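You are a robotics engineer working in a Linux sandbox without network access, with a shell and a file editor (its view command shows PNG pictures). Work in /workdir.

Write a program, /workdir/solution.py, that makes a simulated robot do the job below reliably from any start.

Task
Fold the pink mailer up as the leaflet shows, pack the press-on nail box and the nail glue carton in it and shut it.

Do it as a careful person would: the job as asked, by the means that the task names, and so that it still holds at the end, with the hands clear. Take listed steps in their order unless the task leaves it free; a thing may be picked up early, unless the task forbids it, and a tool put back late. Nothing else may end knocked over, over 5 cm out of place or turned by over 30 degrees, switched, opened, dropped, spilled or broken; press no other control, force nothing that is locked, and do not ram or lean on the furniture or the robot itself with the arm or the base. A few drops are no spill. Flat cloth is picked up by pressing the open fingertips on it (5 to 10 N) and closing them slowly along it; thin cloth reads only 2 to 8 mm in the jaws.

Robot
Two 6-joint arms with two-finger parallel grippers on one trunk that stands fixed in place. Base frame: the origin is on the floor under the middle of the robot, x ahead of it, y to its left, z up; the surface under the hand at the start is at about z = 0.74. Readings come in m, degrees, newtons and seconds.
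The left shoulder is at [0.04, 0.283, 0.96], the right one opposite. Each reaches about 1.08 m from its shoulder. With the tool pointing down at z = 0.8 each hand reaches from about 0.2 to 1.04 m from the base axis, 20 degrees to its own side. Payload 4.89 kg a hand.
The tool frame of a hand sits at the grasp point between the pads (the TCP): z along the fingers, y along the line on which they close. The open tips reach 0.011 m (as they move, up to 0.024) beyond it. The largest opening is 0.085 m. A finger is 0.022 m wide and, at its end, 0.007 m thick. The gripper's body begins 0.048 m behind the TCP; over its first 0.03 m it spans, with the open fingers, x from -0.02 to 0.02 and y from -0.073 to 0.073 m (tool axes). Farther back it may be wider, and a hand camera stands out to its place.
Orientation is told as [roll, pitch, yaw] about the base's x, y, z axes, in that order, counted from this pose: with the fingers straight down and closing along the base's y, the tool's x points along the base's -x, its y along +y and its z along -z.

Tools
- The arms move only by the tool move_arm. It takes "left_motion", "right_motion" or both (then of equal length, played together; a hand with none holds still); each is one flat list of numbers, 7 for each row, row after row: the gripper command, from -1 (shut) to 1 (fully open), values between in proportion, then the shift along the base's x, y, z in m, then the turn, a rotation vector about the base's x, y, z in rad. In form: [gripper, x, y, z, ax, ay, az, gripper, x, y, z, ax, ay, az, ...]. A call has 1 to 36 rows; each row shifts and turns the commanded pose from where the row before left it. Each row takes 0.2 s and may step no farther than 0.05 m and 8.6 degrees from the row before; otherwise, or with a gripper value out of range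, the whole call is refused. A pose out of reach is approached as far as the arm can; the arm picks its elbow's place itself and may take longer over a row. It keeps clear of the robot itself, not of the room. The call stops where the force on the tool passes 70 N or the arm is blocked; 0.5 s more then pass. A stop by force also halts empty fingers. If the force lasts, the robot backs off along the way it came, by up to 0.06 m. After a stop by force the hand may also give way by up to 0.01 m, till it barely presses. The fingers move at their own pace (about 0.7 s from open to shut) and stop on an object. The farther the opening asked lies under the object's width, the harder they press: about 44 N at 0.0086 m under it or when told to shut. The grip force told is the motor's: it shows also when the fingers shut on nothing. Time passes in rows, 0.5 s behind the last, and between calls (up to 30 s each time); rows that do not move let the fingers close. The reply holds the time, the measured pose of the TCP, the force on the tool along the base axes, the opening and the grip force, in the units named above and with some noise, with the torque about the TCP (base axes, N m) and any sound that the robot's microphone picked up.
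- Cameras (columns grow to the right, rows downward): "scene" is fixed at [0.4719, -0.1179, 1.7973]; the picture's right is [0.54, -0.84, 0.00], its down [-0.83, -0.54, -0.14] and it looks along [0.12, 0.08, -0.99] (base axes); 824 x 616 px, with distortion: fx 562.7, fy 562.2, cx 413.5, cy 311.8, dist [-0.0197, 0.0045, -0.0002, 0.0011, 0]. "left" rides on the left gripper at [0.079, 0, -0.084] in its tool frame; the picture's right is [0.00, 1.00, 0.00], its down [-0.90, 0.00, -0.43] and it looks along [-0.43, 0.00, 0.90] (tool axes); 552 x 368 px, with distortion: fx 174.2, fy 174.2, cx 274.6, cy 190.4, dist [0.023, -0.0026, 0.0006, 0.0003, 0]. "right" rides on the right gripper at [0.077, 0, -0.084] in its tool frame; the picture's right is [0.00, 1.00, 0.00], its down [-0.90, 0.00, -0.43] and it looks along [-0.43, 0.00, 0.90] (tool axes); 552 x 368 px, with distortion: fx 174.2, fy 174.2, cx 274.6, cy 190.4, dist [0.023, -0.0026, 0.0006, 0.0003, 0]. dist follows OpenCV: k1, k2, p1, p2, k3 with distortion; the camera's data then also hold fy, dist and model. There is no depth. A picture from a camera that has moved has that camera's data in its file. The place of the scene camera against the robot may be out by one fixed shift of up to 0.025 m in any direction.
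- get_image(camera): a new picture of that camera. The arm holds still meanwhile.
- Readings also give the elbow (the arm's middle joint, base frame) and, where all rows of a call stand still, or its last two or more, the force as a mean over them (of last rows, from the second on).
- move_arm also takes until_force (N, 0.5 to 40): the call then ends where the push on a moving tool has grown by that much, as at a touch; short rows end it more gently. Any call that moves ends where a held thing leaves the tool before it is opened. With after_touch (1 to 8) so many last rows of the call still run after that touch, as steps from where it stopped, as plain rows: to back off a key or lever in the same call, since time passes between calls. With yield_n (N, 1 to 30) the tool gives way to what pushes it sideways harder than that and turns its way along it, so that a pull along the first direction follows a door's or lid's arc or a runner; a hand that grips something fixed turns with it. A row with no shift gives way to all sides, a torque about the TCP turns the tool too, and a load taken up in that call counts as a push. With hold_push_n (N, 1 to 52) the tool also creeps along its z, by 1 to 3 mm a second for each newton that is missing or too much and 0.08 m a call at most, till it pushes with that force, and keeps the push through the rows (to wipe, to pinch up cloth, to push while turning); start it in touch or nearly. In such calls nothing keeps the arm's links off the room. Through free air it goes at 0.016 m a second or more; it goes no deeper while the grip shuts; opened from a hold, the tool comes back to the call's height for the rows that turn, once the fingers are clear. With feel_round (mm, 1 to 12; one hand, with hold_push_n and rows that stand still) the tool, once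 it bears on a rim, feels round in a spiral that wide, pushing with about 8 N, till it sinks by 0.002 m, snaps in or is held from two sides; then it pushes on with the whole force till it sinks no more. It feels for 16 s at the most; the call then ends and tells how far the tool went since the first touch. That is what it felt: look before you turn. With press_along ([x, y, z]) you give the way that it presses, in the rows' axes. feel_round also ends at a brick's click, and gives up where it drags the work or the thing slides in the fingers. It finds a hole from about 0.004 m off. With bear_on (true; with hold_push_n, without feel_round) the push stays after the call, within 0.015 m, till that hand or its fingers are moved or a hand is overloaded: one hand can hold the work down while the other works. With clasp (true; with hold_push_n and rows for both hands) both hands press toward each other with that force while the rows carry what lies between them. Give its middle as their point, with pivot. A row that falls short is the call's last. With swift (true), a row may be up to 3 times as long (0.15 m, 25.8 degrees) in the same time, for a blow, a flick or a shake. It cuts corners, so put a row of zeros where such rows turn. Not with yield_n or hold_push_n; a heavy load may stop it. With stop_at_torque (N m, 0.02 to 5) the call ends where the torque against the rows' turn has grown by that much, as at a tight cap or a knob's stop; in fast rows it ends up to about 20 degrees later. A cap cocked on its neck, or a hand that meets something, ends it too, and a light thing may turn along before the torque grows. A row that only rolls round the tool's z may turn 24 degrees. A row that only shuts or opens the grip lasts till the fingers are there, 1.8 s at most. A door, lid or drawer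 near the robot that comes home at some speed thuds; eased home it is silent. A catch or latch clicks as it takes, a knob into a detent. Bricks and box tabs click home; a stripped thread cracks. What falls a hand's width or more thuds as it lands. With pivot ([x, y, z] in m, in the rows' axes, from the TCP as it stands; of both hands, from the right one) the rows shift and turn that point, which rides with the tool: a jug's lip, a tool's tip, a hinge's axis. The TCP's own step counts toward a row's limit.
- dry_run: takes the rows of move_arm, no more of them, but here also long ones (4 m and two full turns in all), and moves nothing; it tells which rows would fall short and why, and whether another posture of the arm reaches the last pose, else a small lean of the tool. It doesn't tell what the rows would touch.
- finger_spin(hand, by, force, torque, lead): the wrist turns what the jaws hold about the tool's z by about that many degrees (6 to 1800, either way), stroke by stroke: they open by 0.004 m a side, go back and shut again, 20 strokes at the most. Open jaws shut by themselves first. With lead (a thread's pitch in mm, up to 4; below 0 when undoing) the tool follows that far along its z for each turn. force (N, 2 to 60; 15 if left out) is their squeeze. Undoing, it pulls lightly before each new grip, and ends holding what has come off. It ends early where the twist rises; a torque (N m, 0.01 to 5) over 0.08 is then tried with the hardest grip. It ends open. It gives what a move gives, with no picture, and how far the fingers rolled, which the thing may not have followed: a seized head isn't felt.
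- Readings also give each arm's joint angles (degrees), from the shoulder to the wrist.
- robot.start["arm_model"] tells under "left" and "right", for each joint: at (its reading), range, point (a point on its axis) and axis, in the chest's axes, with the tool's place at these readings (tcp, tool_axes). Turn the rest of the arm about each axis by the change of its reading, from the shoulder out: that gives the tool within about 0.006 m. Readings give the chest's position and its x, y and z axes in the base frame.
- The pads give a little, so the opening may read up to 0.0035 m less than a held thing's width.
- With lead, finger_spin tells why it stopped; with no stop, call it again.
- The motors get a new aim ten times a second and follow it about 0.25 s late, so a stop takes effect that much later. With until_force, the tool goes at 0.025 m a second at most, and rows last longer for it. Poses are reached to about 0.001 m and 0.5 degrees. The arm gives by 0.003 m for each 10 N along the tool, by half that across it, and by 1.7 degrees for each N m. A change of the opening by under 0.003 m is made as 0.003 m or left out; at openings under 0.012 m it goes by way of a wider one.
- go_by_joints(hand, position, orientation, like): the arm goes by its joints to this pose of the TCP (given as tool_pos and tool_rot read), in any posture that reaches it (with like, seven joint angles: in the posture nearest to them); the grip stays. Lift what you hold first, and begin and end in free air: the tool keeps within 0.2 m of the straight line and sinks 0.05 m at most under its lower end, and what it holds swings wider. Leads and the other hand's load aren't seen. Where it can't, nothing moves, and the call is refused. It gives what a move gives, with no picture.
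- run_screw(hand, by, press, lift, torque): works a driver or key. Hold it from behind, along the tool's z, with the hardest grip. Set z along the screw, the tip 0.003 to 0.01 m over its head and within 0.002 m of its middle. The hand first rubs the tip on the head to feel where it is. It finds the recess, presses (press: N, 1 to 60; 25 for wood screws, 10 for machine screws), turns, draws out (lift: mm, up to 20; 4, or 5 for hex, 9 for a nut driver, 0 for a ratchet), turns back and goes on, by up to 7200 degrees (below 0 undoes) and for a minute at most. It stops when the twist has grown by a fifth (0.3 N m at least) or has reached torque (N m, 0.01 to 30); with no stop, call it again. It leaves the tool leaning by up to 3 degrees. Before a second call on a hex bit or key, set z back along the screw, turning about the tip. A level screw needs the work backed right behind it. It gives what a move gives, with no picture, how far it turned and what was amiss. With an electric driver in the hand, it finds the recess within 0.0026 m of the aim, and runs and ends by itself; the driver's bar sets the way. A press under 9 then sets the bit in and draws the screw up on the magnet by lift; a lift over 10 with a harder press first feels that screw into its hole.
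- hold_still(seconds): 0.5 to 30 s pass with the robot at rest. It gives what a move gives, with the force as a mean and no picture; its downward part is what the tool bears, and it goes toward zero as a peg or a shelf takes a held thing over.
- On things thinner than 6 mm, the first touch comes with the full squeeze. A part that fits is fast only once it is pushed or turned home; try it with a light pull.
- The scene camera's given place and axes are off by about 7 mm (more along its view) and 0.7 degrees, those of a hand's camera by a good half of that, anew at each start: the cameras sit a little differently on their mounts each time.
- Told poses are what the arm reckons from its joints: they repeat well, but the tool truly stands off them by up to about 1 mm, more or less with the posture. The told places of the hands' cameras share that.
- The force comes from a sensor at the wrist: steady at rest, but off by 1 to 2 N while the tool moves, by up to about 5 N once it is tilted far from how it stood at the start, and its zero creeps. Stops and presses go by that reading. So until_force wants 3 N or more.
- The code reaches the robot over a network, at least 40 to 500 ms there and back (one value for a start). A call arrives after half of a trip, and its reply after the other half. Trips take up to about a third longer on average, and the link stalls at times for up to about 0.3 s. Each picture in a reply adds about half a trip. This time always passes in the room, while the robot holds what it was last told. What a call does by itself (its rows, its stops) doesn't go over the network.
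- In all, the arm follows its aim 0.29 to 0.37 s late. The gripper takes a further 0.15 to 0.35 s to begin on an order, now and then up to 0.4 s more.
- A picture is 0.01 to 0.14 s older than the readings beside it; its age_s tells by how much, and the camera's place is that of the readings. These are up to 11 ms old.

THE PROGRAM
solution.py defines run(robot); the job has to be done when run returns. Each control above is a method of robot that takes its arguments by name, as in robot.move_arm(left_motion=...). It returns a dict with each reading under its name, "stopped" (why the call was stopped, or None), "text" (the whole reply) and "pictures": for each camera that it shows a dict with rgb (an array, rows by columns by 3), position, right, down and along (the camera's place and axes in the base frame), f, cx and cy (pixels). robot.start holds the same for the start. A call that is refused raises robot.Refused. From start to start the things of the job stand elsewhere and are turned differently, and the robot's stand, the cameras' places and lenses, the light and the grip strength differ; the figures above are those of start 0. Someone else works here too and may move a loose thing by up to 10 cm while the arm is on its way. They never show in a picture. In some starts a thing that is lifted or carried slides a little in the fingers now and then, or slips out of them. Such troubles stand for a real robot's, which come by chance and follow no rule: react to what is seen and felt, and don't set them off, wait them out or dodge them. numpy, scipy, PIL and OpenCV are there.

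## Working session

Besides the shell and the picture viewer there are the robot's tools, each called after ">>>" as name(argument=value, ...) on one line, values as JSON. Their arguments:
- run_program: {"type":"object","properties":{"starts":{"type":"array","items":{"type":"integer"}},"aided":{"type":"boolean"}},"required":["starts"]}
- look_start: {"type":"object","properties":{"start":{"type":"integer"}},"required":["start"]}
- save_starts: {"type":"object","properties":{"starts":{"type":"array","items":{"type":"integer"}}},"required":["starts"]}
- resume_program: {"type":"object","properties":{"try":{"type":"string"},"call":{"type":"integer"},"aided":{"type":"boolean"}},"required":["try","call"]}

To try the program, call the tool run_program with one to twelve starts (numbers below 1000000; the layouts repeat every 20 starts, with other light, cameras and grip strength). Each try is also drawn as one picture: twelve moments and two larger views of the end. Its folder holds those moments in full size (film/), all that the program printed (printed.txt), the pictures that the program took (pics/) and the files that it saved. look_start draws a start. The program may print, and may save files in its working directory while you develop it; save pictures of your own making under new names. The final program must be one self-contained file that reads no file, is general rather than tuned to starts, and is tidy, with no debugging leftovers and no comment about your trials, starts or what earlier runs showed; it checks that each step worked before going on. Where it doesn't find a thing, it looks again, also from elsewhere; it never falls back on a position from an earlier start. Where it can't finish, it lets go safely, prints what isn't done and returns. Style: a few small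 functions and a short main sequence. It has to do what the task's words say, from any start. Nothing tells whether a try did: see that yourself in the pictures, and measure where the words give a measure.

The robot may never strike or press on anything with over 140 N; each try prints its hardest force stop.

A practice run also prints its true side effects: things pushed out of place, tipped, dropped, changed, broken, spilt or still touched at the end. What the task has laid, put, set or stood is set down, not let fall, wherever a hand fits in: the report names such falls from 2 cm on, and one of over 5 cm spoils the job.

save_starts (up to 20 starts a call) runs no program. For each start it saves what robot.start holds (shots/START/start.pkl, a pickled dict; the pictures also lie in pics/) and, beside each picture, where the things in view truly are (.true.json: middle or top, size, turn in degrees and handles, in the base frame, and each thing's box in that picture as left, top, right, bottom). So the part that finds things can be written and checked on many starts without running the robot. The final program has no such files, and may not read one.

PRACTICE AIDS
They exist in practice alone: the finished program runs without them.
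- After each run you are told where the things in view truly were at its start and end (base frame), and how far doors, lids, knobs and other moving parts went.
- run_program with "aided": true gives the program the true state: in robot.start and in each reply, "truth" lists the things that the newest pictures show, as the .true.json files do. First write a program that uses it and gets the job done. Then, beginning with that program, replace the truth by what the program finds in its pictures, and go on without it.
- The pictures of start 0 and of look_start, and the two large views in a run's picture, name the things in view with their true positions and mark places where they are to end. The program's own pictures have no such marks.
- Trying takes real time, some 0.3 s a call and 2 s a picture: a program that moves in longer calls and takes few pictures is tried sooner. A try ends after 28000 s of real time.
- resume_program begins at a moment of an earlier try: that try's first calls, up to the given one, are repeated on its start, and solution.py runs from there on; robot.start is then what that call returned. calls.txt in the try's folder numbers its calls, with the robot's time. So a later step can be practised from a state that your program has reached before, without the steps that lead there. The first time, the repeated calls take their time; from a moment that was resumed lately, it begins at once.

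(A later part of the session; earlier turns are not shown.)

>>> run_program(starts=[9,4,11,7,18,0], aided=true)

```text
start 9: the program ran to its end; ended at 297 s after 175 calls; force stops 0; side effects: none; picture: runs/029_start9/film.png
truly, at the start (base frame, m): pink mailer middle [0.503, -0.05, 0.741], turned -90.0 degrees; press-on nail box middle [0.596, 0.234, 0.748], turned 58.0 degrees; pink mailer inside top [0.507, -0.051, 0.743], turned -90.0 degrees; nail glue carton middle [0.575, -0.335, 0.748], turned -110.0 degrees; pink mailer right inner wall middle [0.502, -0.239, 0.741], turned to 0.0 degrees (shut 90.0, open 0.0); pink mailer right back ear middle [0.584, -0.165, 0.741], turned to 0.0 degrees (shut 90.0, open 0.0); pink mailer right wall top middle [0.502, -0.206, 0.741], turned to 0.0 degrees (shut 90.0, open 0.0); pink mailer right lid wing middle [0.668, -0.155, 0.741], turned to 0.0 degrees (shut 90.0, open 0.0); pink mailer left inner wall middle [0.504, 0.138, 0.741], turned to 0.0 degrees (shut 90.0, open 0.0); pink mailer left wall top middle [0.504, 0.105, 0.741], turned to 0.0 degrees (shut 90.0, open 0.0); pink mailer right outer wall middle [0.502, -0.173, 0.741], turned to -0.0 degrees (shut 90.0, open 0.0); pink mailer left outer wall middle [0.503, 0.073, 0.741], turned to -0.0 degrees (shut 90.0, open 0.0); pink mailer left back ear middle [0.585, 0.063, 0.741], turned to 0.0 degrees (shut 90.0, open 0.0); pink mailer left front ear middle [0.421, 0.064, 0.741], turned to -0.0 degrees (shut 90.0, open 0.0); pink mailer right front ear middle [0.42, -0.164, 0.741], turned to -0.0 degrees (shut 90.0, open 0.0); pink mailer left lid wing middle [0.669, 0.052, 0.741], turned to 0.0 degrees (shut 90.0, open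 0.0)
truly, at the end (base frame, m): pink mailer middle [0.504, -0.053, 0.741], turned -88.0 degrees; press-on nail box middle [0.596, 0.234, 0.748], turned 58.0 degrees; pink mailer inside top [0.508, -0.053, 0.743], turned -88.0 degrees; nail glue carton middle [0.575, -0.335, 0.748], turned -110.0 degrees; pink mailer right lid wing middle [0.574, -0.154, 0.852], turned to -0.8 degrees (shut 90.0, open 0.0); pink mailer left lid wing middle [0.566, 0.053, 0.852], turned to 1.3 degrees (shut 90.0, open 0.0); pink mailer right wall top middle [0.507, -0.143, 0.801], turned to 80.0 degrees (shut 90.0, open 0.0); pink mailer left wall top middle [0.501, 0.037, 0.801], turned to 80.5 degrees (shut 90.0, open 0.0); pink mailer right outer wall middle [0.507, -0.146, 0.771], turned to 89.6 degrees (shut 90.0, open 0.0); pink mailer left outer wall middle [0.501, 0.041, 0.771], turned to 89.6 degrees (shut 90.0, open 0.0); pink mailer right inner wall middle [0.507, -0.139, 0.773], turned to 99.2 degrees (shut 90.0, open 0.0); pink mailer left inner wall middle [0.501, 0.033, 0.773], turned to 98.7 degrees (shut 90.0, open 0.0); pink mailer right back ear middle [0.538, -0.142, 0.77], turned to 89.5 degrees (shut 90.0, open 0.0); pink mailer left back ear middle [0.532, 0.038, 0.77], turned to 89.5 degrees (shut 90.0, open 0.0); pink mailer lid middle [0.57, -0.051, 0.852], turned to -11.2 degrees (shut 90.0, open 0.0); pink mailer tuck flap middle [0.587, -0.05, 0.928], turned to -0.3 degrees (shut 90.0, open 0.0)
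truly, parts that move: pink mailer right inner wall turns from 90 (shut) to 0 (open) degrees: 0 at the start, 0 to 109.8 on the way, 99.2 at the end; pink mailer right back ear turns from 90 (shut) to 0 (open) degrees: 0 at the start, 0 to 93.6 on the way, 89.5 at the end; pink mailer right wall top turns from 90 (shut) to 0 (open) degrees: 0 at the start, 0 to 99.2 on the way, 80 at the end; pink mailer right lid wing turns from 90 (shut) to 0 (open) degrees: 0 at the start, -0.8 to 0 on the way, -0.8 at the end; pink mailer left inner wall turns from 90 (shut) to 0 (open) degrees: 0 at the start, 0 to 109.6 on the way, 98.7 at the end; pink mailer left wall top turns from 90 (shut) to 0 (open) degrees: 0 at the start, 0 to 98.9 on the way, 80.5 at the end; pink mailer right outer wall turns from 90 (shut) to 0 (open) degrees: -0 at the start, -0 to 90.6 on the way, 89.6 at the end; pink mailer left outer wall turns from 90 (shut) to 0 (open) degrees: -0 at the start, -0 to 90.6 on the way, 89.6 at the end
lift -0.1 5.0 [-11,-1,3] 7.0 [-14,0,4] -13 -13 -14 -13 -12 -14 [0,0,-1] [-3.7 -0.8  2.5]
F t39.6  [0,-1,1]o0 [0,0,0]o0 5,0 y0| FW47
carry t48.4  [2,0,6]o3 [0,1,0]o0 3,0 y0| FW57
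tip t53.9  [0,-1,2]o3 [0,2,0]o0 1,-4 y0 tilt14| LWT4 LOW2 FW55
pin t67.6  [-2,2,30]o86 [0,2,-1]o0 0,1 y1| LWT1 FW47 BW7 L5
Btop t73.6  [-4,3,32]o86 [10,0,5]o0 0,1 y0 tilt1| LOW0 BW125 TF8 L8
B t81.5  [0,-1,2]o85 [0,1,0]o0 0,1 y0| BW61 L1
Ftop t95.8  [-6,4,30]o86 [-5,-1,1]o0 0,0 y0|
F2 t101.8  [0,0,0]o85 [0,1,0]o0 1,-1 y1| FW67 TF1
ears t121.4  [0,-1,1]o3 [0,2,-1]o0 0,0 y1| RBE78 RFE82 FW80 BW55
ears t146.5  [2,-1,3]o0 [0,0,0]o3 0,0 y1| LBE79 LFE80
side t158.4  [1,0,2]o0 [-1,0,0]o30 0,0 y1| LOW36 FW67
rock 13:18 0:18 -8:21 0:14 13:16 0:10 -8:13
free t214.4  CLICK [0,0,1]o30 [0,0,-1]o18 2,-3 y2| LIW99 LWT80 LOW90 LBE90 LFE90 L-2
side t233.8  [1,0,0]o3 [0,2,0]o0 1,-0 y2| RBE81 FW89 BW87
STOP stopped in row 3 (right hand): the held thing left the tool; the comma
rock 13:18 0:18 -8:20 0:14 13:15 0:10 -8:13
free t284.0  CLICK [1,0,1]o3 [0,0,-1]o30 -1,0 y2| RIW99 RBE90 RWT80 ROW90 RFE90
tray t295.8  [0,-1,0]o80 [0,0,0]o81 0,0 y2| L-11

start 4: the program ran to its end; ended at 194 s after 128 calls; force stops 1, the hardest at 70 N; side effects: none; picture: runs/029_start4/film.png
truly, at the start (base frame, m): pink mailer middle [0.514, -0.122, 0.741], turned -41.0 degrees; press-on nail box middle [0.584, 0.261, 0.748], turned -110.0 degrees; pink mailer inside top [0.517, -0.119, 0.743], turned -41.0 degrees; nail glue carton middle [0.556, -0.378, 0.748], turned -64.0 degrees; pink mailer right front ear middle [0.547, -0.259, 0.741], turned to -0.0 degrees (shut 90.0, open 0.0); pink mailer right inner wall middle [0.657, -0.245, 0.741], turned to 0.0 degrees (shut 90.0, open 0.0); pink mailer right wall top middle [0.632, -0.224, 0.741], turned to 0.0 degrees (shut 90.0, open 0.0); pink mailer left lid wing middle [0.545, 0.071, 0.741], turned to 0.0 degrees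 (shut 90.0, open 0.0); pink mailer right outer wall middle [0.607, -0.203, 0.741], turned to -0.0 degrees (shut 90.0, open 0.0); pink mailer left back ear middle [0.482, 0.014, 0.741], turned to 0.0 degrees (shut 90.0, open 0.0); pink mailer lid middle [0.623, 0.003, 0.741], turned to -0.0 degrees (shut 90.0, open 0.0); pink mailer tuck flap middle [0.674, 0.062, 0.741], turned to -0.0 degrees (shut 90.0, open 0.0); pink mailer front wall middle [0.46, -0.185, 0.741], turned to 0.0 degrees (shut 90.0, open 0.0); pink mailer back wall middle [0.569, -0.059, 0.741], turned to -0.0 degrees (shut 90.0, open 0.0); pink mailer right back ear middle [0.654, -0.134, 0.741], turned to 0.0 degrees (shut 90.0, open 0.0); pink mailer left outer wall middle [0.421, -0.042, 0.741], turned to -0.0 degrees (shut 90.0, open 0.0)
truly, at the end (base frame, m): pink mailer middle [0.497, -0.053, 0.741], turned -90.0 degrees; press-on nail box middle [0.584, 0.261, 0.748], turned -110.0 degrees; pink mailer inside top [0.501, -0.053, 0.743], turned -90.0 degrees; pink mailer left inner wall middle [0.497, 0.049, 0.803], turned to 71.2 degrees (shut 90.0, open 0.0); pink mailer left wall top middle [0.496, 0.077, 0.791], turned to 40.2 degrees (shut 90.0, open 0.0); pink mailer right front ear middle [0.454, -0.15, 0.776], turned to 73.0 degrees (shut 90.0, open 0.0); pink mailer left front ear middle [0.453, 0.039, 0.777], turned to 82.5 degrees (shut 90.0, open 0.0); pink mailer left outer wall middle [0.496, 0.058, 0.765], turned to 51.6 degrees (shut 90.0, open 0.0); pink mailer right outer wall middle [0.498, -0.176, 0.742], turned to 0.6 degrees (shut 90.0, open 0.0); pink mailer right wall top middle [0.498, -0.209, 0.742], turned to 1.1 degrees (shut 90.0, open 0.0); pink mailer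 right back ear middle [0.58, -0.166, 0.742], turned to 1.0 degrees (shut 90.0, open 0.0); pink mailer left back ear middle [0.579, 0.061, 0.742], turned to 0.3 degrees (shut 90.0, open 0.0); pink mailer right inner wall middle [0.499, -0.241, 0.744], turned to 0.9 degrees (shut 90.0, open 0.0); pink mailer front wall middle [0.432, -0.054, 0.768], turned to 67.1 degrees (shut 90.0, open 0.0); pink mailer back wall middle [0.581, -0.053, 0.742], turned to 0.0 degrees (shut 90.0, open 0.0); pink mailer right lid wing middle [0.664, -0.156, 0.742], turned to 1.3 degrees (shut 90.0, open 0.0)
truly, parts that move: pink mailer right front ear turns from 90 (shut) to 0 (open) degrees: -0 at the start, -0 to 86.4 on the way, 73 at the end; pink mailer right inner wall turns from 90 (shut) to 0 (open) degrees: 0 at the start, 0 to 0.9 on the way, 0.9 at the end; pink mailer right wall top turns from 90 (shut) to 0 (open) degrees: 0 at the start, 0 to 1.2 on the way, 1.1 at the end; pink mailer left lid wing turns from 90 (shut) to 0 (open) degrees: 0 at the start, 0 to 1.4 on the way, 1.3 at the end; pink mailer right outer wall turns from 90 (shut) to 0 (open) degrees: -0 at the start, -0 to 3.1 on the way, 0.6 at the end; pink mailer left back ear turns from 90 (shut) to 0 (open) degrees: 0 at the start, 0 to 1.2 on the way, 0.3 at the end; pink mailer lid turns from 90 (shut) to 0 (open) degrees: -0 at the start, -0 to 0.1 on the way, 0.1 at the end; pink mailer tuck flap turns from 90 (shut) to 0 (open) degrees: -0 at the start, -0 to -0 on the way, 0 at the end
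lift -0.0 5.0 [-13,-1,4] 7.0 [-15,2,4] -13 -13 -12 -12 -13 -15 [-16,-1,14] [-3.9 -0.2  2.6]
F t35.8  [0,0,0]o0 [0,0,0]o0 2,-1 y49| FW50
carry t48.7  [0,0,1]o3 [0,0,0]o0 2,-0 y0| FW58
STOP stopped in row 3 (right hand): the force on the tool passed its limit 
tip t54.3  [0,0,-3]o3 [-2,1,0]o0 2,-5 y0 tilt14| FW54 LOW3 LWT4
pin t67.3  [0,6,27]o86 [-2,1,0]o0 2,0 y0| FW50 LWT1
Btop t73.8  [-1,6,27]o86 [-1,1,1]o0 2,0 y0|
B t80.5  [0,0,-4]o85 [-1,1,0]o0 2,0 y0|
Ftop t91.3  [-6,3,29]o86 [-2,-1,0]o0 0,0 y0|
F2 t96.5  [0,1,0]o85 [-1,0,0]o0 1,0 y1| FW67 LOW0
ears t114.6  [0,0,0]o3 [-1,0,0]o0 0,1 y1| RFE81 FW80
ears t138.1  [0,-1,-1]o0 [1,0,0]o3 0,1 y1| LFE82
side t148.5  [0,-1,-1]o0 [1,0,0]o30 0,0 y1| FW67 LOW37
rock 13:16 0:9 -8:12 0:13 13:16 0:9 -8:12 -14:16 0:9
free t193.2  [-1,0,-2]o30 [0,0,0]o19 -8,4 y0| RFE73 LOW52 LIW71 LWT40

start 11: the program ran to its end; ended at 243 s after 145 calls; force stops 0; side effects: none; picture: runs/029_start11/film.png
truly, at the start (base frame, m): pink mailer middle [0.421, 0.066, 0.741], turned -136.0 degrees; press-on nail box middle [0.488, 0.385, 0.748], turned 128.0 degrees; pink mailer inside top [0.424, 0.064, 0.743], turned -136.0 degrees; nail glue carton middle [0.473, -0.238, 0.748], turned -92.0 degrees; pink mailer tuck flap middle [0.59, -0.109, 0.741], turned to -0.0 degrees (shut 90.0, open 0.0); pink mailer left inner wall middle [0.556, 0.197, 0.741], turned to 0.0 degrees (shut 90.0, open 0.0); pink mailer left front ear middle [0.446, 0.204, 0.741], turned to -0.0 degrees (shut 90.0, open 0.0); pink mailer left wall top middle [0.533, 0.175, 0.741], turned to 0.0 degrees (shut 90.0, open 0.0); pink mailer left outer wall middle [0.51, 0.152, 0.741], turned to -0.0 degrees (shut 90.0, open 0.0); pink mailer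 lid middle [0.536, -0.053, 0.741], turned to -0.0 degrees (shut 90.0, open 0.0); pink mailer right lid wing middle [0.462, -0.125, 0.741], turned to 0.0 degrees (shut 90.0, open 0.0); pink mailer left lid wing middle [0.611, 0.019, 0.741], turned to 0.0 degrees (shut 90.0, open 0.0); pink mailer front wall middle [0.363, 0.126, 0.741], turned to 0.0 degrees (shut 90.0, open 0.0); pink mailer left back ear middle [0.56, 0.086, 0.741], turned to 0.0 degrees (shut 90.0, open 0.0); leaflet middle [0.813, 0.123, 0.873], turned -97.0 degrees; pink mailer back wall middle [0.479, 0.006, 0.741], turned to -0.0 degrees (shut 90.0, open 0.0)
truly, at the end (base frame, m): pink mailer middle [0.457, 0.053, 0.741], turned -91.0 degrees; pink mailer inside top [0.461, 0.053, 0.743], turned -91.0 degrees; nail glue carton middle [0.473, -0.238, 0.748], turned -92.0 degrees; pink mailer right inner wall middle [0.455, -0.049, 0.803], turned to 71.3 degrees (shut 90.0, open 0.0); pink mailer right wall top middle [0.455, -0.077, 0.791], turned to 39.2 degrees (shut 90.0, open 0.0); pink mailer left front ear middle [0.416, 0.149, 0.776], turned to 78.0 degrees (shut 90.0, open 0.0); pink mailer left back ear middle [0.507, 0.148, 0.777], turned to 74.8 degrees (shut 90.0, open 0.0); pink mailer right front ear middle [0.412, -0.04, 0.777], turned to 80.3 degrees (shut 90.0, open 0.0); pink mailer right back ear middle [0.503, -0.041, 0.778], turned to 80.6 degrees (shut 90.0, open 0.0); pink mailer right outer wall middle [0.455, -0.059, 0.765], turned to 51.4 degrees (shut 90.0, open 0.0); pink mailer right lid wing middle [0.565, -0.052, 0.839], turned to 1.2 degrees (shut 90.0, open 0.0); pink mailer left outer wall middle [0.46, 0.176, 0.742], turned to 0.8 degrees (shut 90.0,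 open 0.0); pink mailer left lid wing middle [0.569, 0.155, 0.838], turned to -0.7 degrees (shut 90.0, open 0.0); pink mailer left wall top middle [0.46, 0.209, 0.742], turned to 1.1 degrees (shut 90.0, open 0.0); pink mailer left inner wall middle [0.461, 0.241, 0.744], turned to 0.9 degrees (shut 90.0, open 0.0); pink mailer lid middle [0.567, 0.051, 0.838], turned to -1.0 degrees (shut 90.0, open 0.0)
truly, parts that move: pink mailer tuck flap turns from 90 (shut) to 0 (open) degrees: -0 at the start, -0 to 13.5 on the way, 13.5 at the end; pink mailer left inner wall turns from 90 (shut) to 0 (open) degrees: 0 at the start, -0.2 to 0.9 on the way, 0.9 at the end; pink mailer left front ear turns from 90 (shut) to 0 (open) degrees: -0 at the start, -0.1 to 88.3 on the way, 78 at the end; pink mailer left wall top turns from 90 (shut) to 0 (open) degrees: 0 at the start, -0.2 to 1.2 on the way, 1.1 at the end; pink mailer left outer wall turns from 90 (shut) to 0 (open) degrees: -0 at the start, -0 to 6.2 on the way, 0.8 at the end; pink mailer lid turns from 90 (shut) to 0 (open) degrees: -0 at the start, -5.4 to 8.4 on the way, -1 at the end; pink mailer right lid wing turns from 90 (shut) to 0 (open) degrees: 0 at the start, 0 to 1.3 on the way, 1.2 at the end; pink mailer left lid wing turns from 90 (shut) to 0 (open) degrees: 0 at the start, -0.7 to 0.1 on the way, -0.7 at the end
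lift 0.8 5.0 [-13,3,3] -11 -11 -9 -9 -11 1 [1,0,0] [ 0.4  0.  -0.3]
lift 0.3 5.0 [-10,2,3] 7.4 [-18,3,7] -14 -14 -13 -13 -14 -14 [-6,1,3] [-3.4 -1.4  0.5]
F t57.6  [0,0,0]o0 [0,0,0]o0 2,1 y-46| FW50
carry t69.7  [0,0,0]o0 [-1,-3,4]o3 1,-0 y0| FW58
tip t75.5  [0,0,-1]o0 [0,-1,0]o3 7,-1 y-3 tilt10| FW54 ROW2
pin t89.0  [1,0,-2]o0 [-1,-8,32]o86 10,-6 y-4| L4 FW48 BW5
Btop t94.5  [7,0,7]o0 [-9,-11,29]o87 8,-17 y-7 tilt2| TF14 L8 BW125
STOP stopped in row 3 (right hand): the held thing left the tool; the comma
B t103.2  [0,0,0]o0 [0,-2,0]o85 8,-17 y-7| L1 BW60
carry t114.0  [0,0,-1]o0 [0,-2,0]o30 -1,1 y0| BW58
Ftop t126.1  [-3,-2,2]o0 [-6,-2,27]o86 0,0 y0|
F2 t131.6  [0,0,0]o0 [0,0,0]o85 2,1 y-1| FW67 ROW0
ears t149.9  [0,-1,-1]o0 [-1,-1,0]o3 0,-1 y-1| LFE82 FW80 LBE79 BW53
ears t174.0  [0,0,0]o3 [0,2,0]o0 -2,-1 y-1| BW50 RFE80 RBE81
side t184.6  [-1,-1,0]o30 [0,2,0]o0 -2,-1 y-1| FW67 ROW37
rock 13:16 0:9 -8:13 0:13 13:16 0:9 -8:12 -14:17 0:9
free t242.0  [-1,0,0]o19 [0,0,0]o30 0,-2 y-1| LFE78 LBE75 RIW71 RWT39 ROW51

start 7: the program ran to its end; ended at 216 s after 131 calls; force stops 0; side effects: none; picture: runs/029_start7/film.png
truly, at the start (base frame, m): pink mailer middle [0.392, -0.058, 0.741], turned -114.0 degrees; press-on nail box middle [0.468, 0.3, 0.748], turned -103.0 degrees; pink mailer inside top [0.395, -0.059, 0.743], turned -114.0 degrees; nail glue carton middle [0.46, -0.342, 0.748], turned 82.0 degrees; pink mailer tuck flap middle [0.614, -0.156, 0.741], turned to -0.0 degrees (shut 90.0, open 0.0); pink mailer right lid wing middle [0.502, -0.22, 0.741], turned to 0.0 degrees (shut 90.0, open 0.0); pink mailer lid middle [0.543, -0.125, 0.741], turned to -0.0 degrees (shut 90.0, open 0.0); leaflet middle [0.824, -0.068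, 0.873], turned -76.0 degrees; pink mailer left inner wall middle [0.467, 0.114, 0.741], turned to 0.0 degrees (shut 90.0, open 0.0); pink mailer right back ear middle [0.421, -0.195, 0.741], turned to 0.0 degrees (shut 90.0, open 0.0); pink mailer left wall top middle [0.454, 0.085, 0.741], turned to 0.0 degrees (shut 90.0, open 0.0); pink mailer back wall middle [0.468, -0.092, 0.741], turned to -0.0 degrees (shut 90.0, open 0.0); pink mailer left lid wing middle [0.585, -0.03, 0.741], turned to 0.0 degrees (shut 90.0, open 0.0); pink mailer left outer wall middle [0.441, 0.055, 0.741], turned to -0.0 degrees (shut 90.0, open 0.0); pink mailer left back ear middle [0.513, 0.013, 0.741], turned to 0.0 degrees (shut 90.0, open 0.0); pink mailer left front ear middle [0.362, 0.079, 0.741], turned to -0.0 degrees (shut 90.0, open 0.0)
truly, at the end (base frame, m): pink mailer middle [0.462, -0.005, 0.741], turned -89.0 degrees; press-on nail box middle [0.468, 0.299, 0.748], turned -103.0 degrees; pink mailer inside top [0.466, -0.005, 0.743], turned -89.0 degrees; nail glue carton middle [0.46, -0.342, 0.748], turned 82.0 degrees; pink mailer right front ear middle [0.42, -0.099, 0.777], turned to 82.6 degrees (shut 90.0, open 0.0); pink mailer right back ear middle [0.511, -0.1, 0.777], turned to 76.8 degrees (shut 90.0, open 0.0); pink mailer left front ear middle [0.417, 0.088, 0.776], turned to 79.7 degrees (shut 90.0, open 0.0); pink mailer left back ear middle [0.508, 0.09, 0.777], turned to 79.7 degrees (shut 90.0, open 0.0); pink mailer left outer wall middle [0.46, 0.116, 0.753], turned to 22.5 degrees (shut 90.0, open 0.0); pink mailer left wall top middle [0.46, 0.146, 0.765], turned to 0.7 degrees (shut 90.0, open 0.0); pink mailer left lid wing middle [0.57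, 0.1, 0.839], turned to 1.3 degrees (shut 90.0, open 0.0); pink mailer right lid wing middle [0.574, -0.107, 0.838], turned to -0.8 degrees (shut 90.0, open 0.0); pink mailer right outer wall middle [0.464, -0.128, 0.742], turned to 0.3 degrees (shut 90.0, open 0.0); pink mailer left inner wall middle [0.459, 0.176, 0.779], turned to 0.8 degrees (shut 90.0, open 0.0); pink mailer right wall top middle [0.465, -0.161, 0.742], turned to 1.2 degrees (shut 90.0, open 0.0); pink mailer front wall middle [0.397, -0.006, 0.768], turned to 67.2 degrees (shut 90.0, open 0.0)
truly, parts that move: pink mailer tuck flap turns from 90 (shut) to 0 (open) degrees: -0 at the start, -0 to 14.9 on the way, 14.9 at the end; pink mailer right lid wing turns from 90 (shut) to 0 (open) degrees: 0 at the start, -0.8 to 0.2 on the way, -0.8 at the end; pink mailer lid turns from 90 (shut) to 0 (open) degrees: -0 at the start, -6.5 to 8.8 on the way, -6.5 at the end; pink mailer left inner wall turns from 90 (shut) to 0 (open) degrees: 0 at the start, 0 to 5.3 on the way, 0.8 at the end; pink mailer right back ear turns from 90 (shut) to 0 (open) degrees: 0 at the start, 0 to 78 on the way, 76.8 at the end; pink mailer left wall top turns from 90 (shut) to 0 (open) degrees: 0 at the start, 0 to 6 on the way, 0.7 at the end; pink mailer back wall turns from 90 (shut) to 0 (open) degrees: -0 at the start, -0 to 124.5 on the way, 88.9 at the end; pink mailer left lid wing turns from 90 (shut) to 0 (open) degrees: 0 at the start, 0 to 1.4 on the way, 1.3 at the end
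lift -0.7 5.0 [-13,2,6] 7.0 [-17,0,7] -13 -14 -12 -14 -14 -15 [-1,0,-1] [-5.8 -0.7  2.3]
STOP stopped in row 3 (right hand): the held thing left the tool; the comma
F t37.2  [-1,0,0]o0 [0,0,0]o0 5,0 y-24| FW48
carry t45.7  [-1,-1,6]o3 [0,0,0]o0 3,0 y0| FW57
tip t50.5  [-2,0,0]o3 [1,1,0]o0 7,-1 y2 tilt12| LWT4 LOW2
pin t62.6  [-3,4,30]o86 [1,0,0]o0 8,7 y4| L4 LWT1 BW6 FW48
Btop t68.2  [-3,5,28]o87 [8,-2,10]o0 10,14 y8 tilt1| TF15 L9 BW124 LOW0
STOP stopped in row 3 (left hand): the held thing left the tool; the comman
B t76.1  [-2,0,-1]o85 [0,0,0]o0 10,13 y8| L1 BW61
carry t87.4  [-3,0,-1]o30 [0,1,0]o0 0,0 y0| BW58
Ftop t99.8  [-7,3,29]o86 [-3,0,0]o0 0,0 y0|
F2 t105.3  [0,0,0]o85 [0,0,0]o0 1,0 y1| FW67
ears t123.7  [-1,0,0]o3 [1,0,0]o0 1,1 y1 tilt1| RBE77 BW54 FW79 RFE83
ears t147.1  [0,2,2]o0 [0,0,0]o3 0,1 y1| BW52 LBE80 LFE80
side t157.9  [0,2,2]o0 [0,0,-1]o30 -1,0 y1| LOW36 FW67
rock 13:8 0:3 -8:5 0:13 13:8 0:3 -8:5 -14:8 0:3
free t215.7  [0,0,0]o30 [0,0,0]o19 1,1 y1| LOW22

start 18: the program ran to its end; ended at 320 s after 194 calls; force stops 0; side effects: none; picture: runs/029_start18/film.png
truly, at the start (base frame, m): pink mailer middle [0.454, -0.039, 0.741], turned -58.0 degrees; press-on nail box middle [0.519, 0.281, 0.748], turned 77.0 degrees; pink mailer inside top [0.458, -0.036, 0.743], turned -58.0 degrees; nail glue carton middle [0.509, -0.414, 0.748], turned -106.0 degrees; pink mailer right inner wall middle [0.555, -0.198, 0.741], turned to 0.0 degrees (shut 90.0, open 0.0); pink mailer left lid wing middle [0.539, 0.138, 0.741], turned to 0.0 degrees (shut 90.0, open 0.0); pink mailer right wall top middle [0.537, -0.17, 0.741], turned to 0.0 degrees (shut 90.0, open 0.0); pink mailer left back ear middle [0.463, 0.101, 0.741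], turned to 0.0 degrees (shut 90.0, open 0.0); pink mailer right outer wall middle [0.52, -0.143, 0.741], turned to -0.0 degrees (shut 90.0, open 0.0); pink mailer right front ear middle [0.445, -0.178, 0.741], turned to -0.0 degrees (shut 90.0, open 0.0); leaflet middle [0.846, -0.197, 0.873], turned -99.0 degrees; pink mailer lid middle [0.594, 0.05, 0.741], turned to -0.0 degrees (shut 90.0, open 0.0); pink mailer tuck flap middle [0.66, 0.091, 0.741], turned to -0.0 degrees (shut 90.0, open 0.0); pink mailer right back ear middle [0.584, -0.091, 0.741], turned to 0.0 degrees (shut 90.0, open 0.0); pink mailer back wall middle [0.525, 0.006, 0.741], turned to -0.0 degrees (shut 90.0, open 0.0); pink mailer left wall top middle [0.371, 0.093, 0.741], turned to 0.0 degrees (shut 90.0, open 0.0)
truly, at the end (base frame, m): pink mailer middle [0.457, -0.067, 0.741], turned -86.0 degrees; press-on nail box middle [0.519, 0.281, 0.748], turned 77.0 degrees; pink mailer inside top [0.461, -0.066, 0.743], turned -86.0 degrees; nail glue carton middle [0.509, -0.414, 0.748], turned -106.0 degrees; pink mailer left lid wing middle [0.515, 0.041, 0.852], turned to 1.3 degrees (shut 90.0, open 0.0); pink mailer right lid wing middle [0.531, -0.165, 0.852], turned to -0.9 degrees (shut 90.0, open 0.0); pink mailer left wall top middle [0.451, 0.023, 0.801], turned to 82.6 degrees (shut 90.0, open 0.0); pink mailer right wall top middle [0.464, -0.157, 0.801], turned to 81.3 degrees (shut 90.0, open 0.0); pink mailer left outer wall middle [0.45, 0.027, 0.771], turned to 89.6 degrees (shut 90.0, open 0.0); pink mailer right outer wall middle [0.464, -0.16, 0.771], turned to 89.6 degrees (shut 90.0, open 0.0); pink mailer left inner wall middle [0.451, 0.02, 0.772], turned to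 96.6 degrees (shut 90.0, open 0.0); pink mailer right inner wall middle [0.463, -0.153, 0.773], turned to 97.9 degrees (shut 90.0, open 0.0); pink mailer left back ear middle [0.481, 0.025, 0.77], turned to 89.5 degrees (shut 90.0, open 0.0); pink mailer right back ear middle [0.494, -0.154, 0.77], turned to 89.5 degrees (shut 90.0, open 0.0); pink mailer lid middle [0.523, -0.062, 0.852], turned to -11.0 degrees (shut 90.0, open 0.0); pink mailer tuck flap middle [0.539, -0.061, 0.928], turned to -0.4 degrees (shut 90.0, open 0.0)
truly, parts that move: pink mailer right inner wall turns from 90 (shut) to 0 (open) degrees: 0 at the start, 0 to 108.9 on the way, 97.9 at the end; pink mailer left lid wing turns from 90 (shut) to 0 (open) degrees: 0 at the start, 0 to 1.4 on the way, 1.3 at the end; pink mailer right wall top turns from 90 (shut) to 0 (open) degrees: 0 at the start, 0 to 99.3 on the way, 81.3 at the end; pink mailer left back ear turns from 90 (shut) to 0 (open) degrees: 0 at the start, 0 to 90 on the way, 89.5 at the end; pink mailer right outer wall turns from 90 (shut) to 0 (open) degrees: -0 at the start, -0 to 90.4 on the way, 89.6 at the end; pink mailer right front ear turns from 90 (shut) to 0 (open) degrees: -0 at the start, -0 to 90 on the way, 89.5 at the end; pink mailer lid turns from 90 (shut) to 0 (open) degrees: -0 at the start, -11 to 7.9 on the way, -11 at the end; pink mailer tuck flap turns from 90 (shut) to 0 (open) degrees: -0 at the start, -0.4 to 9.6 on the way, -0.4 at the end
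lift 0.2 5.0 [-11,0,2] 7.1 [-14,1,2] -13 -12 -12 -11 -12 0 [0,-1,0] [ 1.6 -0.3  0. ]
lift 0.5 5.0 [-6,0,0] 9.6 [-18,2,4] -18 -16 -16 -15 -17 -16 [-1,0,0] [2.1 0.  0.1]
lift -0.4 5.0 [-1,0,1] 10.0 [-14,0,2] -14 -13 -13 -12 -10 -13 [-8,0,2] [-2.9  0.7  2.2]
STOP stopped in row 3 (left hand): the held thing left the tool; the comman
F t86.2  [0,-1,0]o0 [1,0,0]o0 4,-0 y32| FW48
carry t98.6  [-1,0,6]o3 [0,0,0]o0 3,0 y1| FW57
tip t104.3  [-1,-1,0]o3 [1,1,2]o0 3,-5 y1 tilt14| LWT4 FW55 LOW2
pin t118.5  [-2,4,31]o86 [1,0,1]o0 2,1 y2| L5 BW6 LWT1 FW48
Btop t124.2  [-3,5,31]o86 [8,0,7]o0 2,1 y2 tilt1| L8 TF10 BW124 LOW0
B t131.5  [0,-1,0]o85 [1,0,1]o0 2,1 y2| L1 BW60
Ftop t144.6  [-6,3,29]o86 [-1,1,0]o0 0,0 y2|
F2 t150.2  [0,0,0]o85 [0,1,1]o0 -0,-1 y2| TF1 FW68
ears t168.9  [-1,0,0]o3 [1,0,1]o0 0,0 y2 tilt1| RFE81 RBE78 BW53 FW79
ears t192.9  [0,-1,0]o0 [1,0,0]o3 0,1 y2| LBE79 BW51 LFE80
side t204.6  [0,-1,-1]o0 [2,0,-1]o30 0,0 y2| FW68 LOW36
STOP stopped in row 12 (left hand): the held thing left the tool; the comma
rock 13:16 0:15 -8:13 0:13 13:16 0:10
free t257.7  CLICK [-1,0,0]o30 [0,0,-1]o18 4,-2 y4| LBE90 L-2 LWT83 LFE90 LIW97 LOW90
side t275.7  [0,0,0]o3 [1,0,1]o0 0,1 y4| RFE83 RBE81 BW87 FW89
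STOP stopped in row 9 (right hand): the held thing left the tool; the comma
rock 13:16 0:10 -8:13
free t308.6  CLICK [0,0,0]o3 [0,0,-1]o30 -0,-1 y4| RIW98 RWT81 ROW90 RFE90 RBE90
tray t319.4  [-1,0,0]o81 [0,0,-1]o80 0,0 y4| L-11

start 0: the program ran to its end; ended at 325 s after 209 calls; force stops 0; side effects: mailer front is still touched; picture: runs/029_start0/film.png
truly, at the start (base frame, m): pink mailer middle [0.596, -0.043, 0.741], turned -95.0 degrees; press-on nail box middle [0.676, 0.312, 0.748], turned 112.0 degrees; pink mailer inside top [0.6, -0.044, 0.743], turned -95.0 degrees; nail glue carton middle [0.676, -0.411, 0.748], turned -113.0 degrees; pink mailer left inner wall middle [0.611, 0.144, 0.741], turned to 0.0 degrees (shut 90.0, open 0.0); pink mailer left wall top middle [0.608, 0.112, 0.741], turned to 0.0 degrees (shut 90.0, open 0.0); pink mailer left outer wall middle [0.606, 0.079, 0.741], turned to -0.0 degrees (shut 90.0, open 0.0); pink mailer left front ear middle [0.523, 0.077, 0.741], turned to -0.0 degrees (shut 90.0, open 0.0); pink mailer left back ear middle [0.687, 0.063, 0.741], turned to 0.0 degrees (shut 90.0, open 0.0); pink mailer right inner wall middle [0.581, -0.231, 0.741], turned to 0.0 degrees (shut 90.0, open 0.0); pink mailer left lid wing middle [0.77, 0.047, 0.741], turned to 0.0 degrees (shut 90.0, open 0.0); pink mailer right wall top middle [0.583, -0.199, 0.741], turned to 0.0 degrees (shut 90.0, open 0.0); pink mailer front wall middle [0.513, -0.037, 0.741], turned to 0.0 degrees (shut 90.0, open 0.0); pink mailer right back ear middle [0.669, -0.163, 0.741], turned to 0.0 degrees (shut 90.0, open 0.0); pink mailer right outer wall middle [0.586, -0.166, 0.741], turned to -0.0 degrees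 (shut 90.0, open 0.0); pink mailer back wall middle [0.679, -0.05, 0.741], turned to -0.0 degrees (shut 90.0, open 0.0)
truly, at the end (base frame, m): pink mailer middle [0.541, -0.048, 0.742], turned -88.0 degrees; press-on nail box middle [0.676, 0.312, 0.748], turned 112.0 degrees; pink mailer inside top [0.545, -0.048, 0.743], turned -88.0 degrees; nail glue carton middle [0.676, -0.411, 0.748], turned -113.0 degrees; pink mailer front wall middle [0.486, -0.05, 0.771], turned to 89.1 degrees (shut 90.0, open 0.0); pink mailer right lid wing middle [0.603, -0.149, 0.854], turned to -0.8 degrees (shut 90.0, open 0.0); pink mailer left front ear middle [0.506, 0.041, 0.77], turned to 89.5 degrees (shut 90.0, open 0.0); pink mailer right front ear middle [0.513, -0.143, 0.77], turned to 79.2 degrees (shut 90.0, open 0.0); pink mailer right back ear middle [0.576, -0.141, 0.771], turned to 79.7 degrees (shut 90.0, open 0.0); pink mailer left wall top middle [0.537, 0.042, 0.801], turned to 79.6 degrees (shut 90.0, open 0.0); pink mailer left inner wall middle [0.537, 0.039, 0.773], turned to 99.5 degrees (shut 90.0, open 0.0); pink mailer left outer wall middle [0.537, 0.046, 0.771], turned to 89.6 degrees (shut 90.0, open 0.0); pink mailer lid middle [0.598, -0.046, 0.853], turned to -0.5 degrees (shut 90.0, open 0.0); pink mailer back wall middle [0.596, -0.046, 0.771], turned to 88.2 degrees (shut 90.0, open 0.0); pink mailer right outer wall middle [0.545, -0.171, 0.742], turned to 0.1 degrees (shut 90.0, open 0.0); pink mailer tuck flap middle [0.601, -0.045, 0.931], turned to 1.3 degrees (shut 90.0, open 0.0)
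truly, parts that move: pink mailer left inner wall turns from 90 (shut) to 0 (open) degrees: 0 at the start, 0 to 109.5 on the way, 99.5 at the end; pink mailer left wall top turns from 90 (shut) to 0 (open) degrees: 0 at the start, 0 to 99.1 on the way, 79.6 at the end; pink mailer left outer wall turns from 90 (shut) to 0 (open) degrees: -0 at the start, -0 to 90.5 on the way, 89.6 at the end; pink mailer left front ear turns from 90 (shut) to 0 (open) degrees: -0 at the start, -0 to 89.9 on the way, 89.5 at the end; pink mailer left back ear turns from 90 (shut) to 0 (open) degrees: 0 at the start, 0 to 90 on the way, 89.5 at the end; pink mailer right inner wall turns from 90 (shut) to 0 (open) degrees: 0 at the start, 0 to 19.2 on the way, 19.2 at the end; pink mailer left lid wing turns from 90 (shut) to 0 (open) degrees: 0 at the start, 0 to 1.4 on the way, 1.3 at the end; pink mailer right wall top turns from 90 (shut) to 0 (open) degrees: 0 at the start, -1.4 to 3.3 on the way, -1.4 at the end
lift -0.1 5.0 [-10,2,5] 7.4 [-12,1,6] 9.4 [-17,2,7] -12 -12 -11 -10 -11 0 [0,0,0] [-0.3 -0.3  0.2]
lift -1.0 5.0 [-1,-1,1] 10.0 [-12,-1,4] 12.0 [-16,0,6] -16 -14 -14 -13 -15 -15 [0,0,-1] [ 0.2 -0.5  0.6]
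lift -0.2 5.0 [0,0,0] 10.0 [-9,-1,4] 13.0 [-18,-1,6] -17 -15 -15 -16 -16 -18 [-18,1,14] [-4.  -0.6  1. ]
STOP stopped in row 3 (right hand): the held thing left the tool; the comma
F t91.3  [0,0,0]o0 [0,1,0]o0 6,1 y-5| FW46
carry t100.0  [3,1,8]o3 [0,0,0]o0 3,0 y0| FW57
tip t104.7  [0,-1,0]o3 [0,2,0]o0 1,-5 y0 tilt14| LWT4 LOW2
pin t117.3  [-2,4,29]o86 [1,2,-1]o0 1,1 y1| LWT1 FW46 BW7 L5
Btop t122.8  [-3,6,29]o86 [7,0,4]o0 0,1 y1 tilt1| LOW0 BW125 TF8 L8
B t130.9  [1,-1,0]o85 [0,1,-1]o0 0,1 y1| BW60 L1
Ftop t143.7  [-6,2,29]o86 [-4,-2,2]o0 0,0 y1|
F2 t149.3  [-1,0,0]o85 [0,1,0]o0 2,-1 y1| FW67
ears t167.5  [0,0,0]o3 [0,2,0]o0 -2,0 y1| FW80 RBE80 BW52 RFE79
ears t192.1  [0,-3,0]o0 [-1,-1,0]o3 -1,1 y1 tilt1| LFE82 LBE79
side t203.2  [0,-2,0]o0 [0,-2,0]o30 -2,0 y1| LOW36 FW67
rock 13:16 0:9 -8:12 0:13 13:15 0:9 -8:11 -14:15 0:10
free t267.5  [-1,0,0]o30 [0,0,0]o19 3,-2 y2| LIW100 LWT80 LOW90 LBE90 FW91 L-2
side t286.0  [-3,10,26]o3 [-1,1,0]o0 0,4 y2| RIW19 BW89
SHORT ['right hand out of reach, approached as far as the arm can: row 1 (row 1: the arm would meet the other arm; short by 0.004 m and 6.0 degrees)']
rock 13:8 0:3 -8:5 0:13 13:7 0:3 -8:5 -14:5 0:3
free t324.3  [-2,3,25]o3 [-1,0,0]o30 1,-2 y2| LFE90
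```

```bash
cd /workdir; t(){ sed 's/\] e\[/]e[/g; s/ | /|/g' runs/029_start$1/trace.txt | awk "/$2/{f=1} f{print} /$3/{if(f&&n++>=$4)exit}" | cut -c1-190; }; echo 7; t 7 hold_ears roll_side 3; echo 11;  t 11 hold_ears free 0; echo 9; t 9 hold_ears free 0; echo 4; t 4 carry tip 0
```

```text
7
80 hold_ears:293 t173.6|F[0,2,2]e[0,0,1]/0 o0.0|F[-2,-1,15]e[1,1,5]/1 o20.9|0,0 y1 t0 RBE78 RFE84 RWT1 FW91 BW88 L-4 LIW1 LWT1 LLW1
83 roll_side:317 t180.1|F[0,1,2]e[0,0,1]/0 o0.0|F[-2,-1,14]e[0,1,4]/1 o20.9|0,0 y1 t0 LFE81 LBE80 LOW12
86 roll_side:318 t183.7|F[0,3,3]e[0,-1,0]/0 o74.4|F[-2,-1,14]e[0,1,4]/1 o20.9|0,0 y1 t0 L-5
89 roll_side:319 t188.3|F[0,4,2]e[1,-1,1]/0 o69.5|F[-2,0,13]e[0,1,4]/1 o20.9|0,0 y1 t0 LBE86 LFE86 LOW19
92 roll_side:320 t191.8|F[0,0,0]e[1,0,1]/0 o21.1|F[-1,0,12]e[0,0,3]/1 o21.1|0,0 y1 t0 LBE87 LFE91 LOW22 BW89
11
94 hold_ears:293 t199.8|F[-1,0,12]e[-1,0,4]/0 o20.9|F[-1,2,0]e[0,0,1]/0 o0.0|0,0 y-1 t0 LFE83 LBE79 LWT1 RIW1 FW93 BW88 L-3 RWT1 RLW1
97 roll_side:317 t206.1|F[-2,0,11]e[-1,-1,3]/0 o21.1|F[0,1,2]e[0,1,1]/0 o0.0|0,0 y-1 t0 RIW35 RWT70 ROW90 RBE90 RFE90 FW92
100 roll_side:318 t209.8|F[-1,0,9]e[-1,-1,2]/0 o21.1|F[-1,2,0]e[0,0,0]/0 o74.3|0,0 y-1 t0 RIW15 RWT35 ROW45 BW89 L-5
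103 roll_side:319 t213.7|F[-2,0,9]e[-1,-1,2]/0 o21.1|F[0,2,1]e[0,0,1]/0 o69.6|0,0 y-1 t0 RWT59 RIW24 ROW90
106 roll_side:320 t217.1|F[-2,1,10]e[-1,-1,3]/0 o21.1|F[1,1,0]e[0,1,2]/0 o22.0|-1,1 y-1 t0 RIW91 RWT71 ROW89 LFE84 LBE80
109 roll_side:321 t219.6|F[-2,1,10]e[-1,-1,3]/0 o21.1|F[0,-5,0]e[0,-1,1]/0 o9.2|-0,6 y-2 t0 RIW112 RWT68 ROW90 LFE88 LBE84
112 roll_side:323 t221.5|F[-1,-1,8]e[-1,0,2]/0 o20.9|F[-1,5,3]e[1,1,2]/1 o16.0|0,-2 y-1 t0 RIW116 RWT54 LFE78 LBE75
115 roll_side:323 t223.3|F[-1,4,9]e[-1,0,2]/0 o21.1|F[0,-6,1]e[0,-1,1]/0 o9.2|-0,2 y-2 t0 RIW120 RWT60 LFE82 LBE79
118 roll_side:323 t225.6|F[-2,4,10]e[-1,1,2]/1 o21.1|F[0,-4,1]e[1,0,1]/2 o12.7|-0,2 y-2 t1 LFE83
121 roll_side:323 t227.8|F[-1,0,9]e[-1,-1,2]/0 o21.1|F[0,1,-1]e[1,1,1]/0 o13.2|-0,2 y-1 t0 RIW115
124 roll_side:323 t229.6|F[-1,0,9]e[-1,-1,2]/0 o20.9|F[1,3,0]e[1,1,1]/2 o15.5|0,-1 y-1 t0 RIW121 RWT50 LFE79 LBE76
127 roll_side:323 t231.5|F[-1,1,8]e[-1,0,2]/0 o21.1|F[0,-4,0]e[1,0,0]/0 o9.2|-0,3 y-1 t0 RWT59 LFE83 LBE80
130 roll_side:323 t233.4|F[-1,0,8]e[-1,-1,2]/0 o20.9|F[1,-1,4]e[1,1,2]/2 o12.5|-0,3 y-1 t1 RIW120 RWT60 LFE85 LBE81 LOW1
133 roll_side:323 t235.1|F[-1,1,8]e[-1,0,2]/0 o21.1|F[0,-5,6]e[1,0,3]/2 o16.8|1,5 y-1 t1 LFE87 LBE83
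136 roll_side:323 t237.1|F[-1,1,8]e[-1,-1,2]/0 o21.1|F[1,1,-3]e[0,0,0]/0 o9.2|-0,4 y-1 t1
139 roll_side:326 t240.3|F[-1,0,8]e[-1,0,2]/0 o20.9|F[0,0,-1]e[1,0,1]/0 o30.4|0,-1 y-1 t3 LFE80 RIW71 LBE77 RWT39 LOW3 RBE85 RFE88 ROW52 L-4
142 unpin:167 t242.0|F[-1,0,0]e[-2,0,-1]/0 o18.8|F[0,0,0]e[1,0,1]/0 o30.4|0,-2 y-1 t0 LFE78 LBE75 RFE80 RBE81 LOW1
free t242.0 
9
74 hold_ears:293 t164.8|F[1,0,2]e[1,0,-1]/0 o0.0|F[0,1,10]e[1,0,4]/1 o21.6|0,0 y1 t0 RBE77 RFE82 RWT1 LIW1 RIW1 BW87 FW88 L-4 LWT1 LLW1
77 roll_side:317 t171.8|F[1,0,3]e[0,0,0]/0 o0.0|F[0,0,9]e[0,1,3]/0 o20.4|0,0 y1 t0 LIW11 LWT93 LOW90 LBE90 LFE90
80 roll_side:318 t176.2|F[2,-2,3]e[0,-1,0]/0 o73.6|F[0,0,8]e[0,1,3]/0 o20.4|0,0 y1 t0 LIW2 LWT48 LOW46
83 roll_side:319 t180.8|F[1,0,4]e[1,0,0]/0 o70.0|F[0,0,8]e[0,1,3]/0 o20.4|0,0 y1 t0 LWT77 LIW5 LOW90
86 roll_side:320 t184.9|F[1,-4,6]e[1,-2,3]/0 o22.1|F[0,0,8]e[0,1,3]/0 o20.4|-0,-2 y1 t0 LWT99 LIW60 RFE85 RBE81 BW88
89 roll_side:321 t187.6|F[0,0,7]e[1,-1,3]/0 o22.1|F[0,0,8]e[0,1,3]/0 o20.4|-0,-2 y1 t0 LIW61
92 roll_side:323 t190.2|F[-2,5,9]e[1,1,3]/0 o17.6|F[0,-1,8]e[0,1,3]/0 o20.4|-0,-2 y1 t0 LWT83 LOW89 LIW84
95 roll_side:323 t192.8|F[1,-2,4]e[1,-1,2]/1 o17.9|F[0,1,8]e[0,1,3]/0 o20.4|-0,-2 y1 t0
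98 roll_side:323 t195.8|F[1,5,7]e[1,0,3]/2 o20.7|F[-1,-2,9]e[1,1,3]/0 o20.4|-0,-2 y1 t0 LWT77 LIW90 LOW91 LBE94 LFE94
101 roll_side:323 t198.7|F[1,4,5]e[1,1,2]/0 o14.0|F[0,0,8]e[1,1,3]/0 o20.4|-0,-3 y1 t0 LWT71 LIW102 LBE90 LFE90 FW89
104 roll_side:323 t201.9|F[1,-5,6]e[1,-2,2]/1 o16.0|F[-1,0,8]e[0,1,3]/0 o20.4|0,0 y1 t0 LWT67 LIW104 LOW89 RFE82 RBE78
107 roll_side:323 t205.1|F[0,4,1]e[0,1,0]/0 o9.5|F[0,-1,8]e[1,0,3]/0 o20.4|-0,-3 y2 t0 LIW110 LWT70 RBE80 RFE84
110 roll_side:323 t208.1|F[0,2,4]e[1,-1,2]/2 o12.9|F[-1,-1,8]e[0,0,3]/0 o20.4|-0,-2 y1 t1 LIW100 LOW90 LWT80 heard: click, click
113 roll_side:326 t212.1|F[0,0,1]e[1,0,0]/0 o30.5|F[0,0,8]e[0,1,3]/0 o20.4|-0,-2 y1 t0 LIW99 L-6
116 unpin:167 t214.4|F[0,0,1]e[1,0,0]/0 o30.5|F[0,0,-1]e[0,1,0]/0 o17.9|2,-3 y2 t0 RFE82 RBE78 L-2
free t214.4  CLICK
4
26 carry:231 t46.4|F[0,1,-2]e[0,-1,0]/0 o2.9|F[0,0,0]e[-1,1,0]/0 o0.0
27 carry:233 t48.7|F[0,0,1]e[1,-1,2]/0 o2.9|F[0,0,0]e[-1,0,0]/0 o0.0
carry t48.7 
29 raise_back:241 t53.3|F[0,0,-3]e[1,-2,1]/0 o3.1|F[-3,1,2]e[-2,0,-1]/0 o0.0
30 raise_back:242 t54.3|F[0,0,-3]e[1,-2,1]/0 o3.1|F[-2,1,0]e[11,-51,21]/1 o0.0 stops so far: 1, the hardest at 70 N stopped in row 3 (right hand): the force on the tool passed its limit at 7
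tip t54.3 
```

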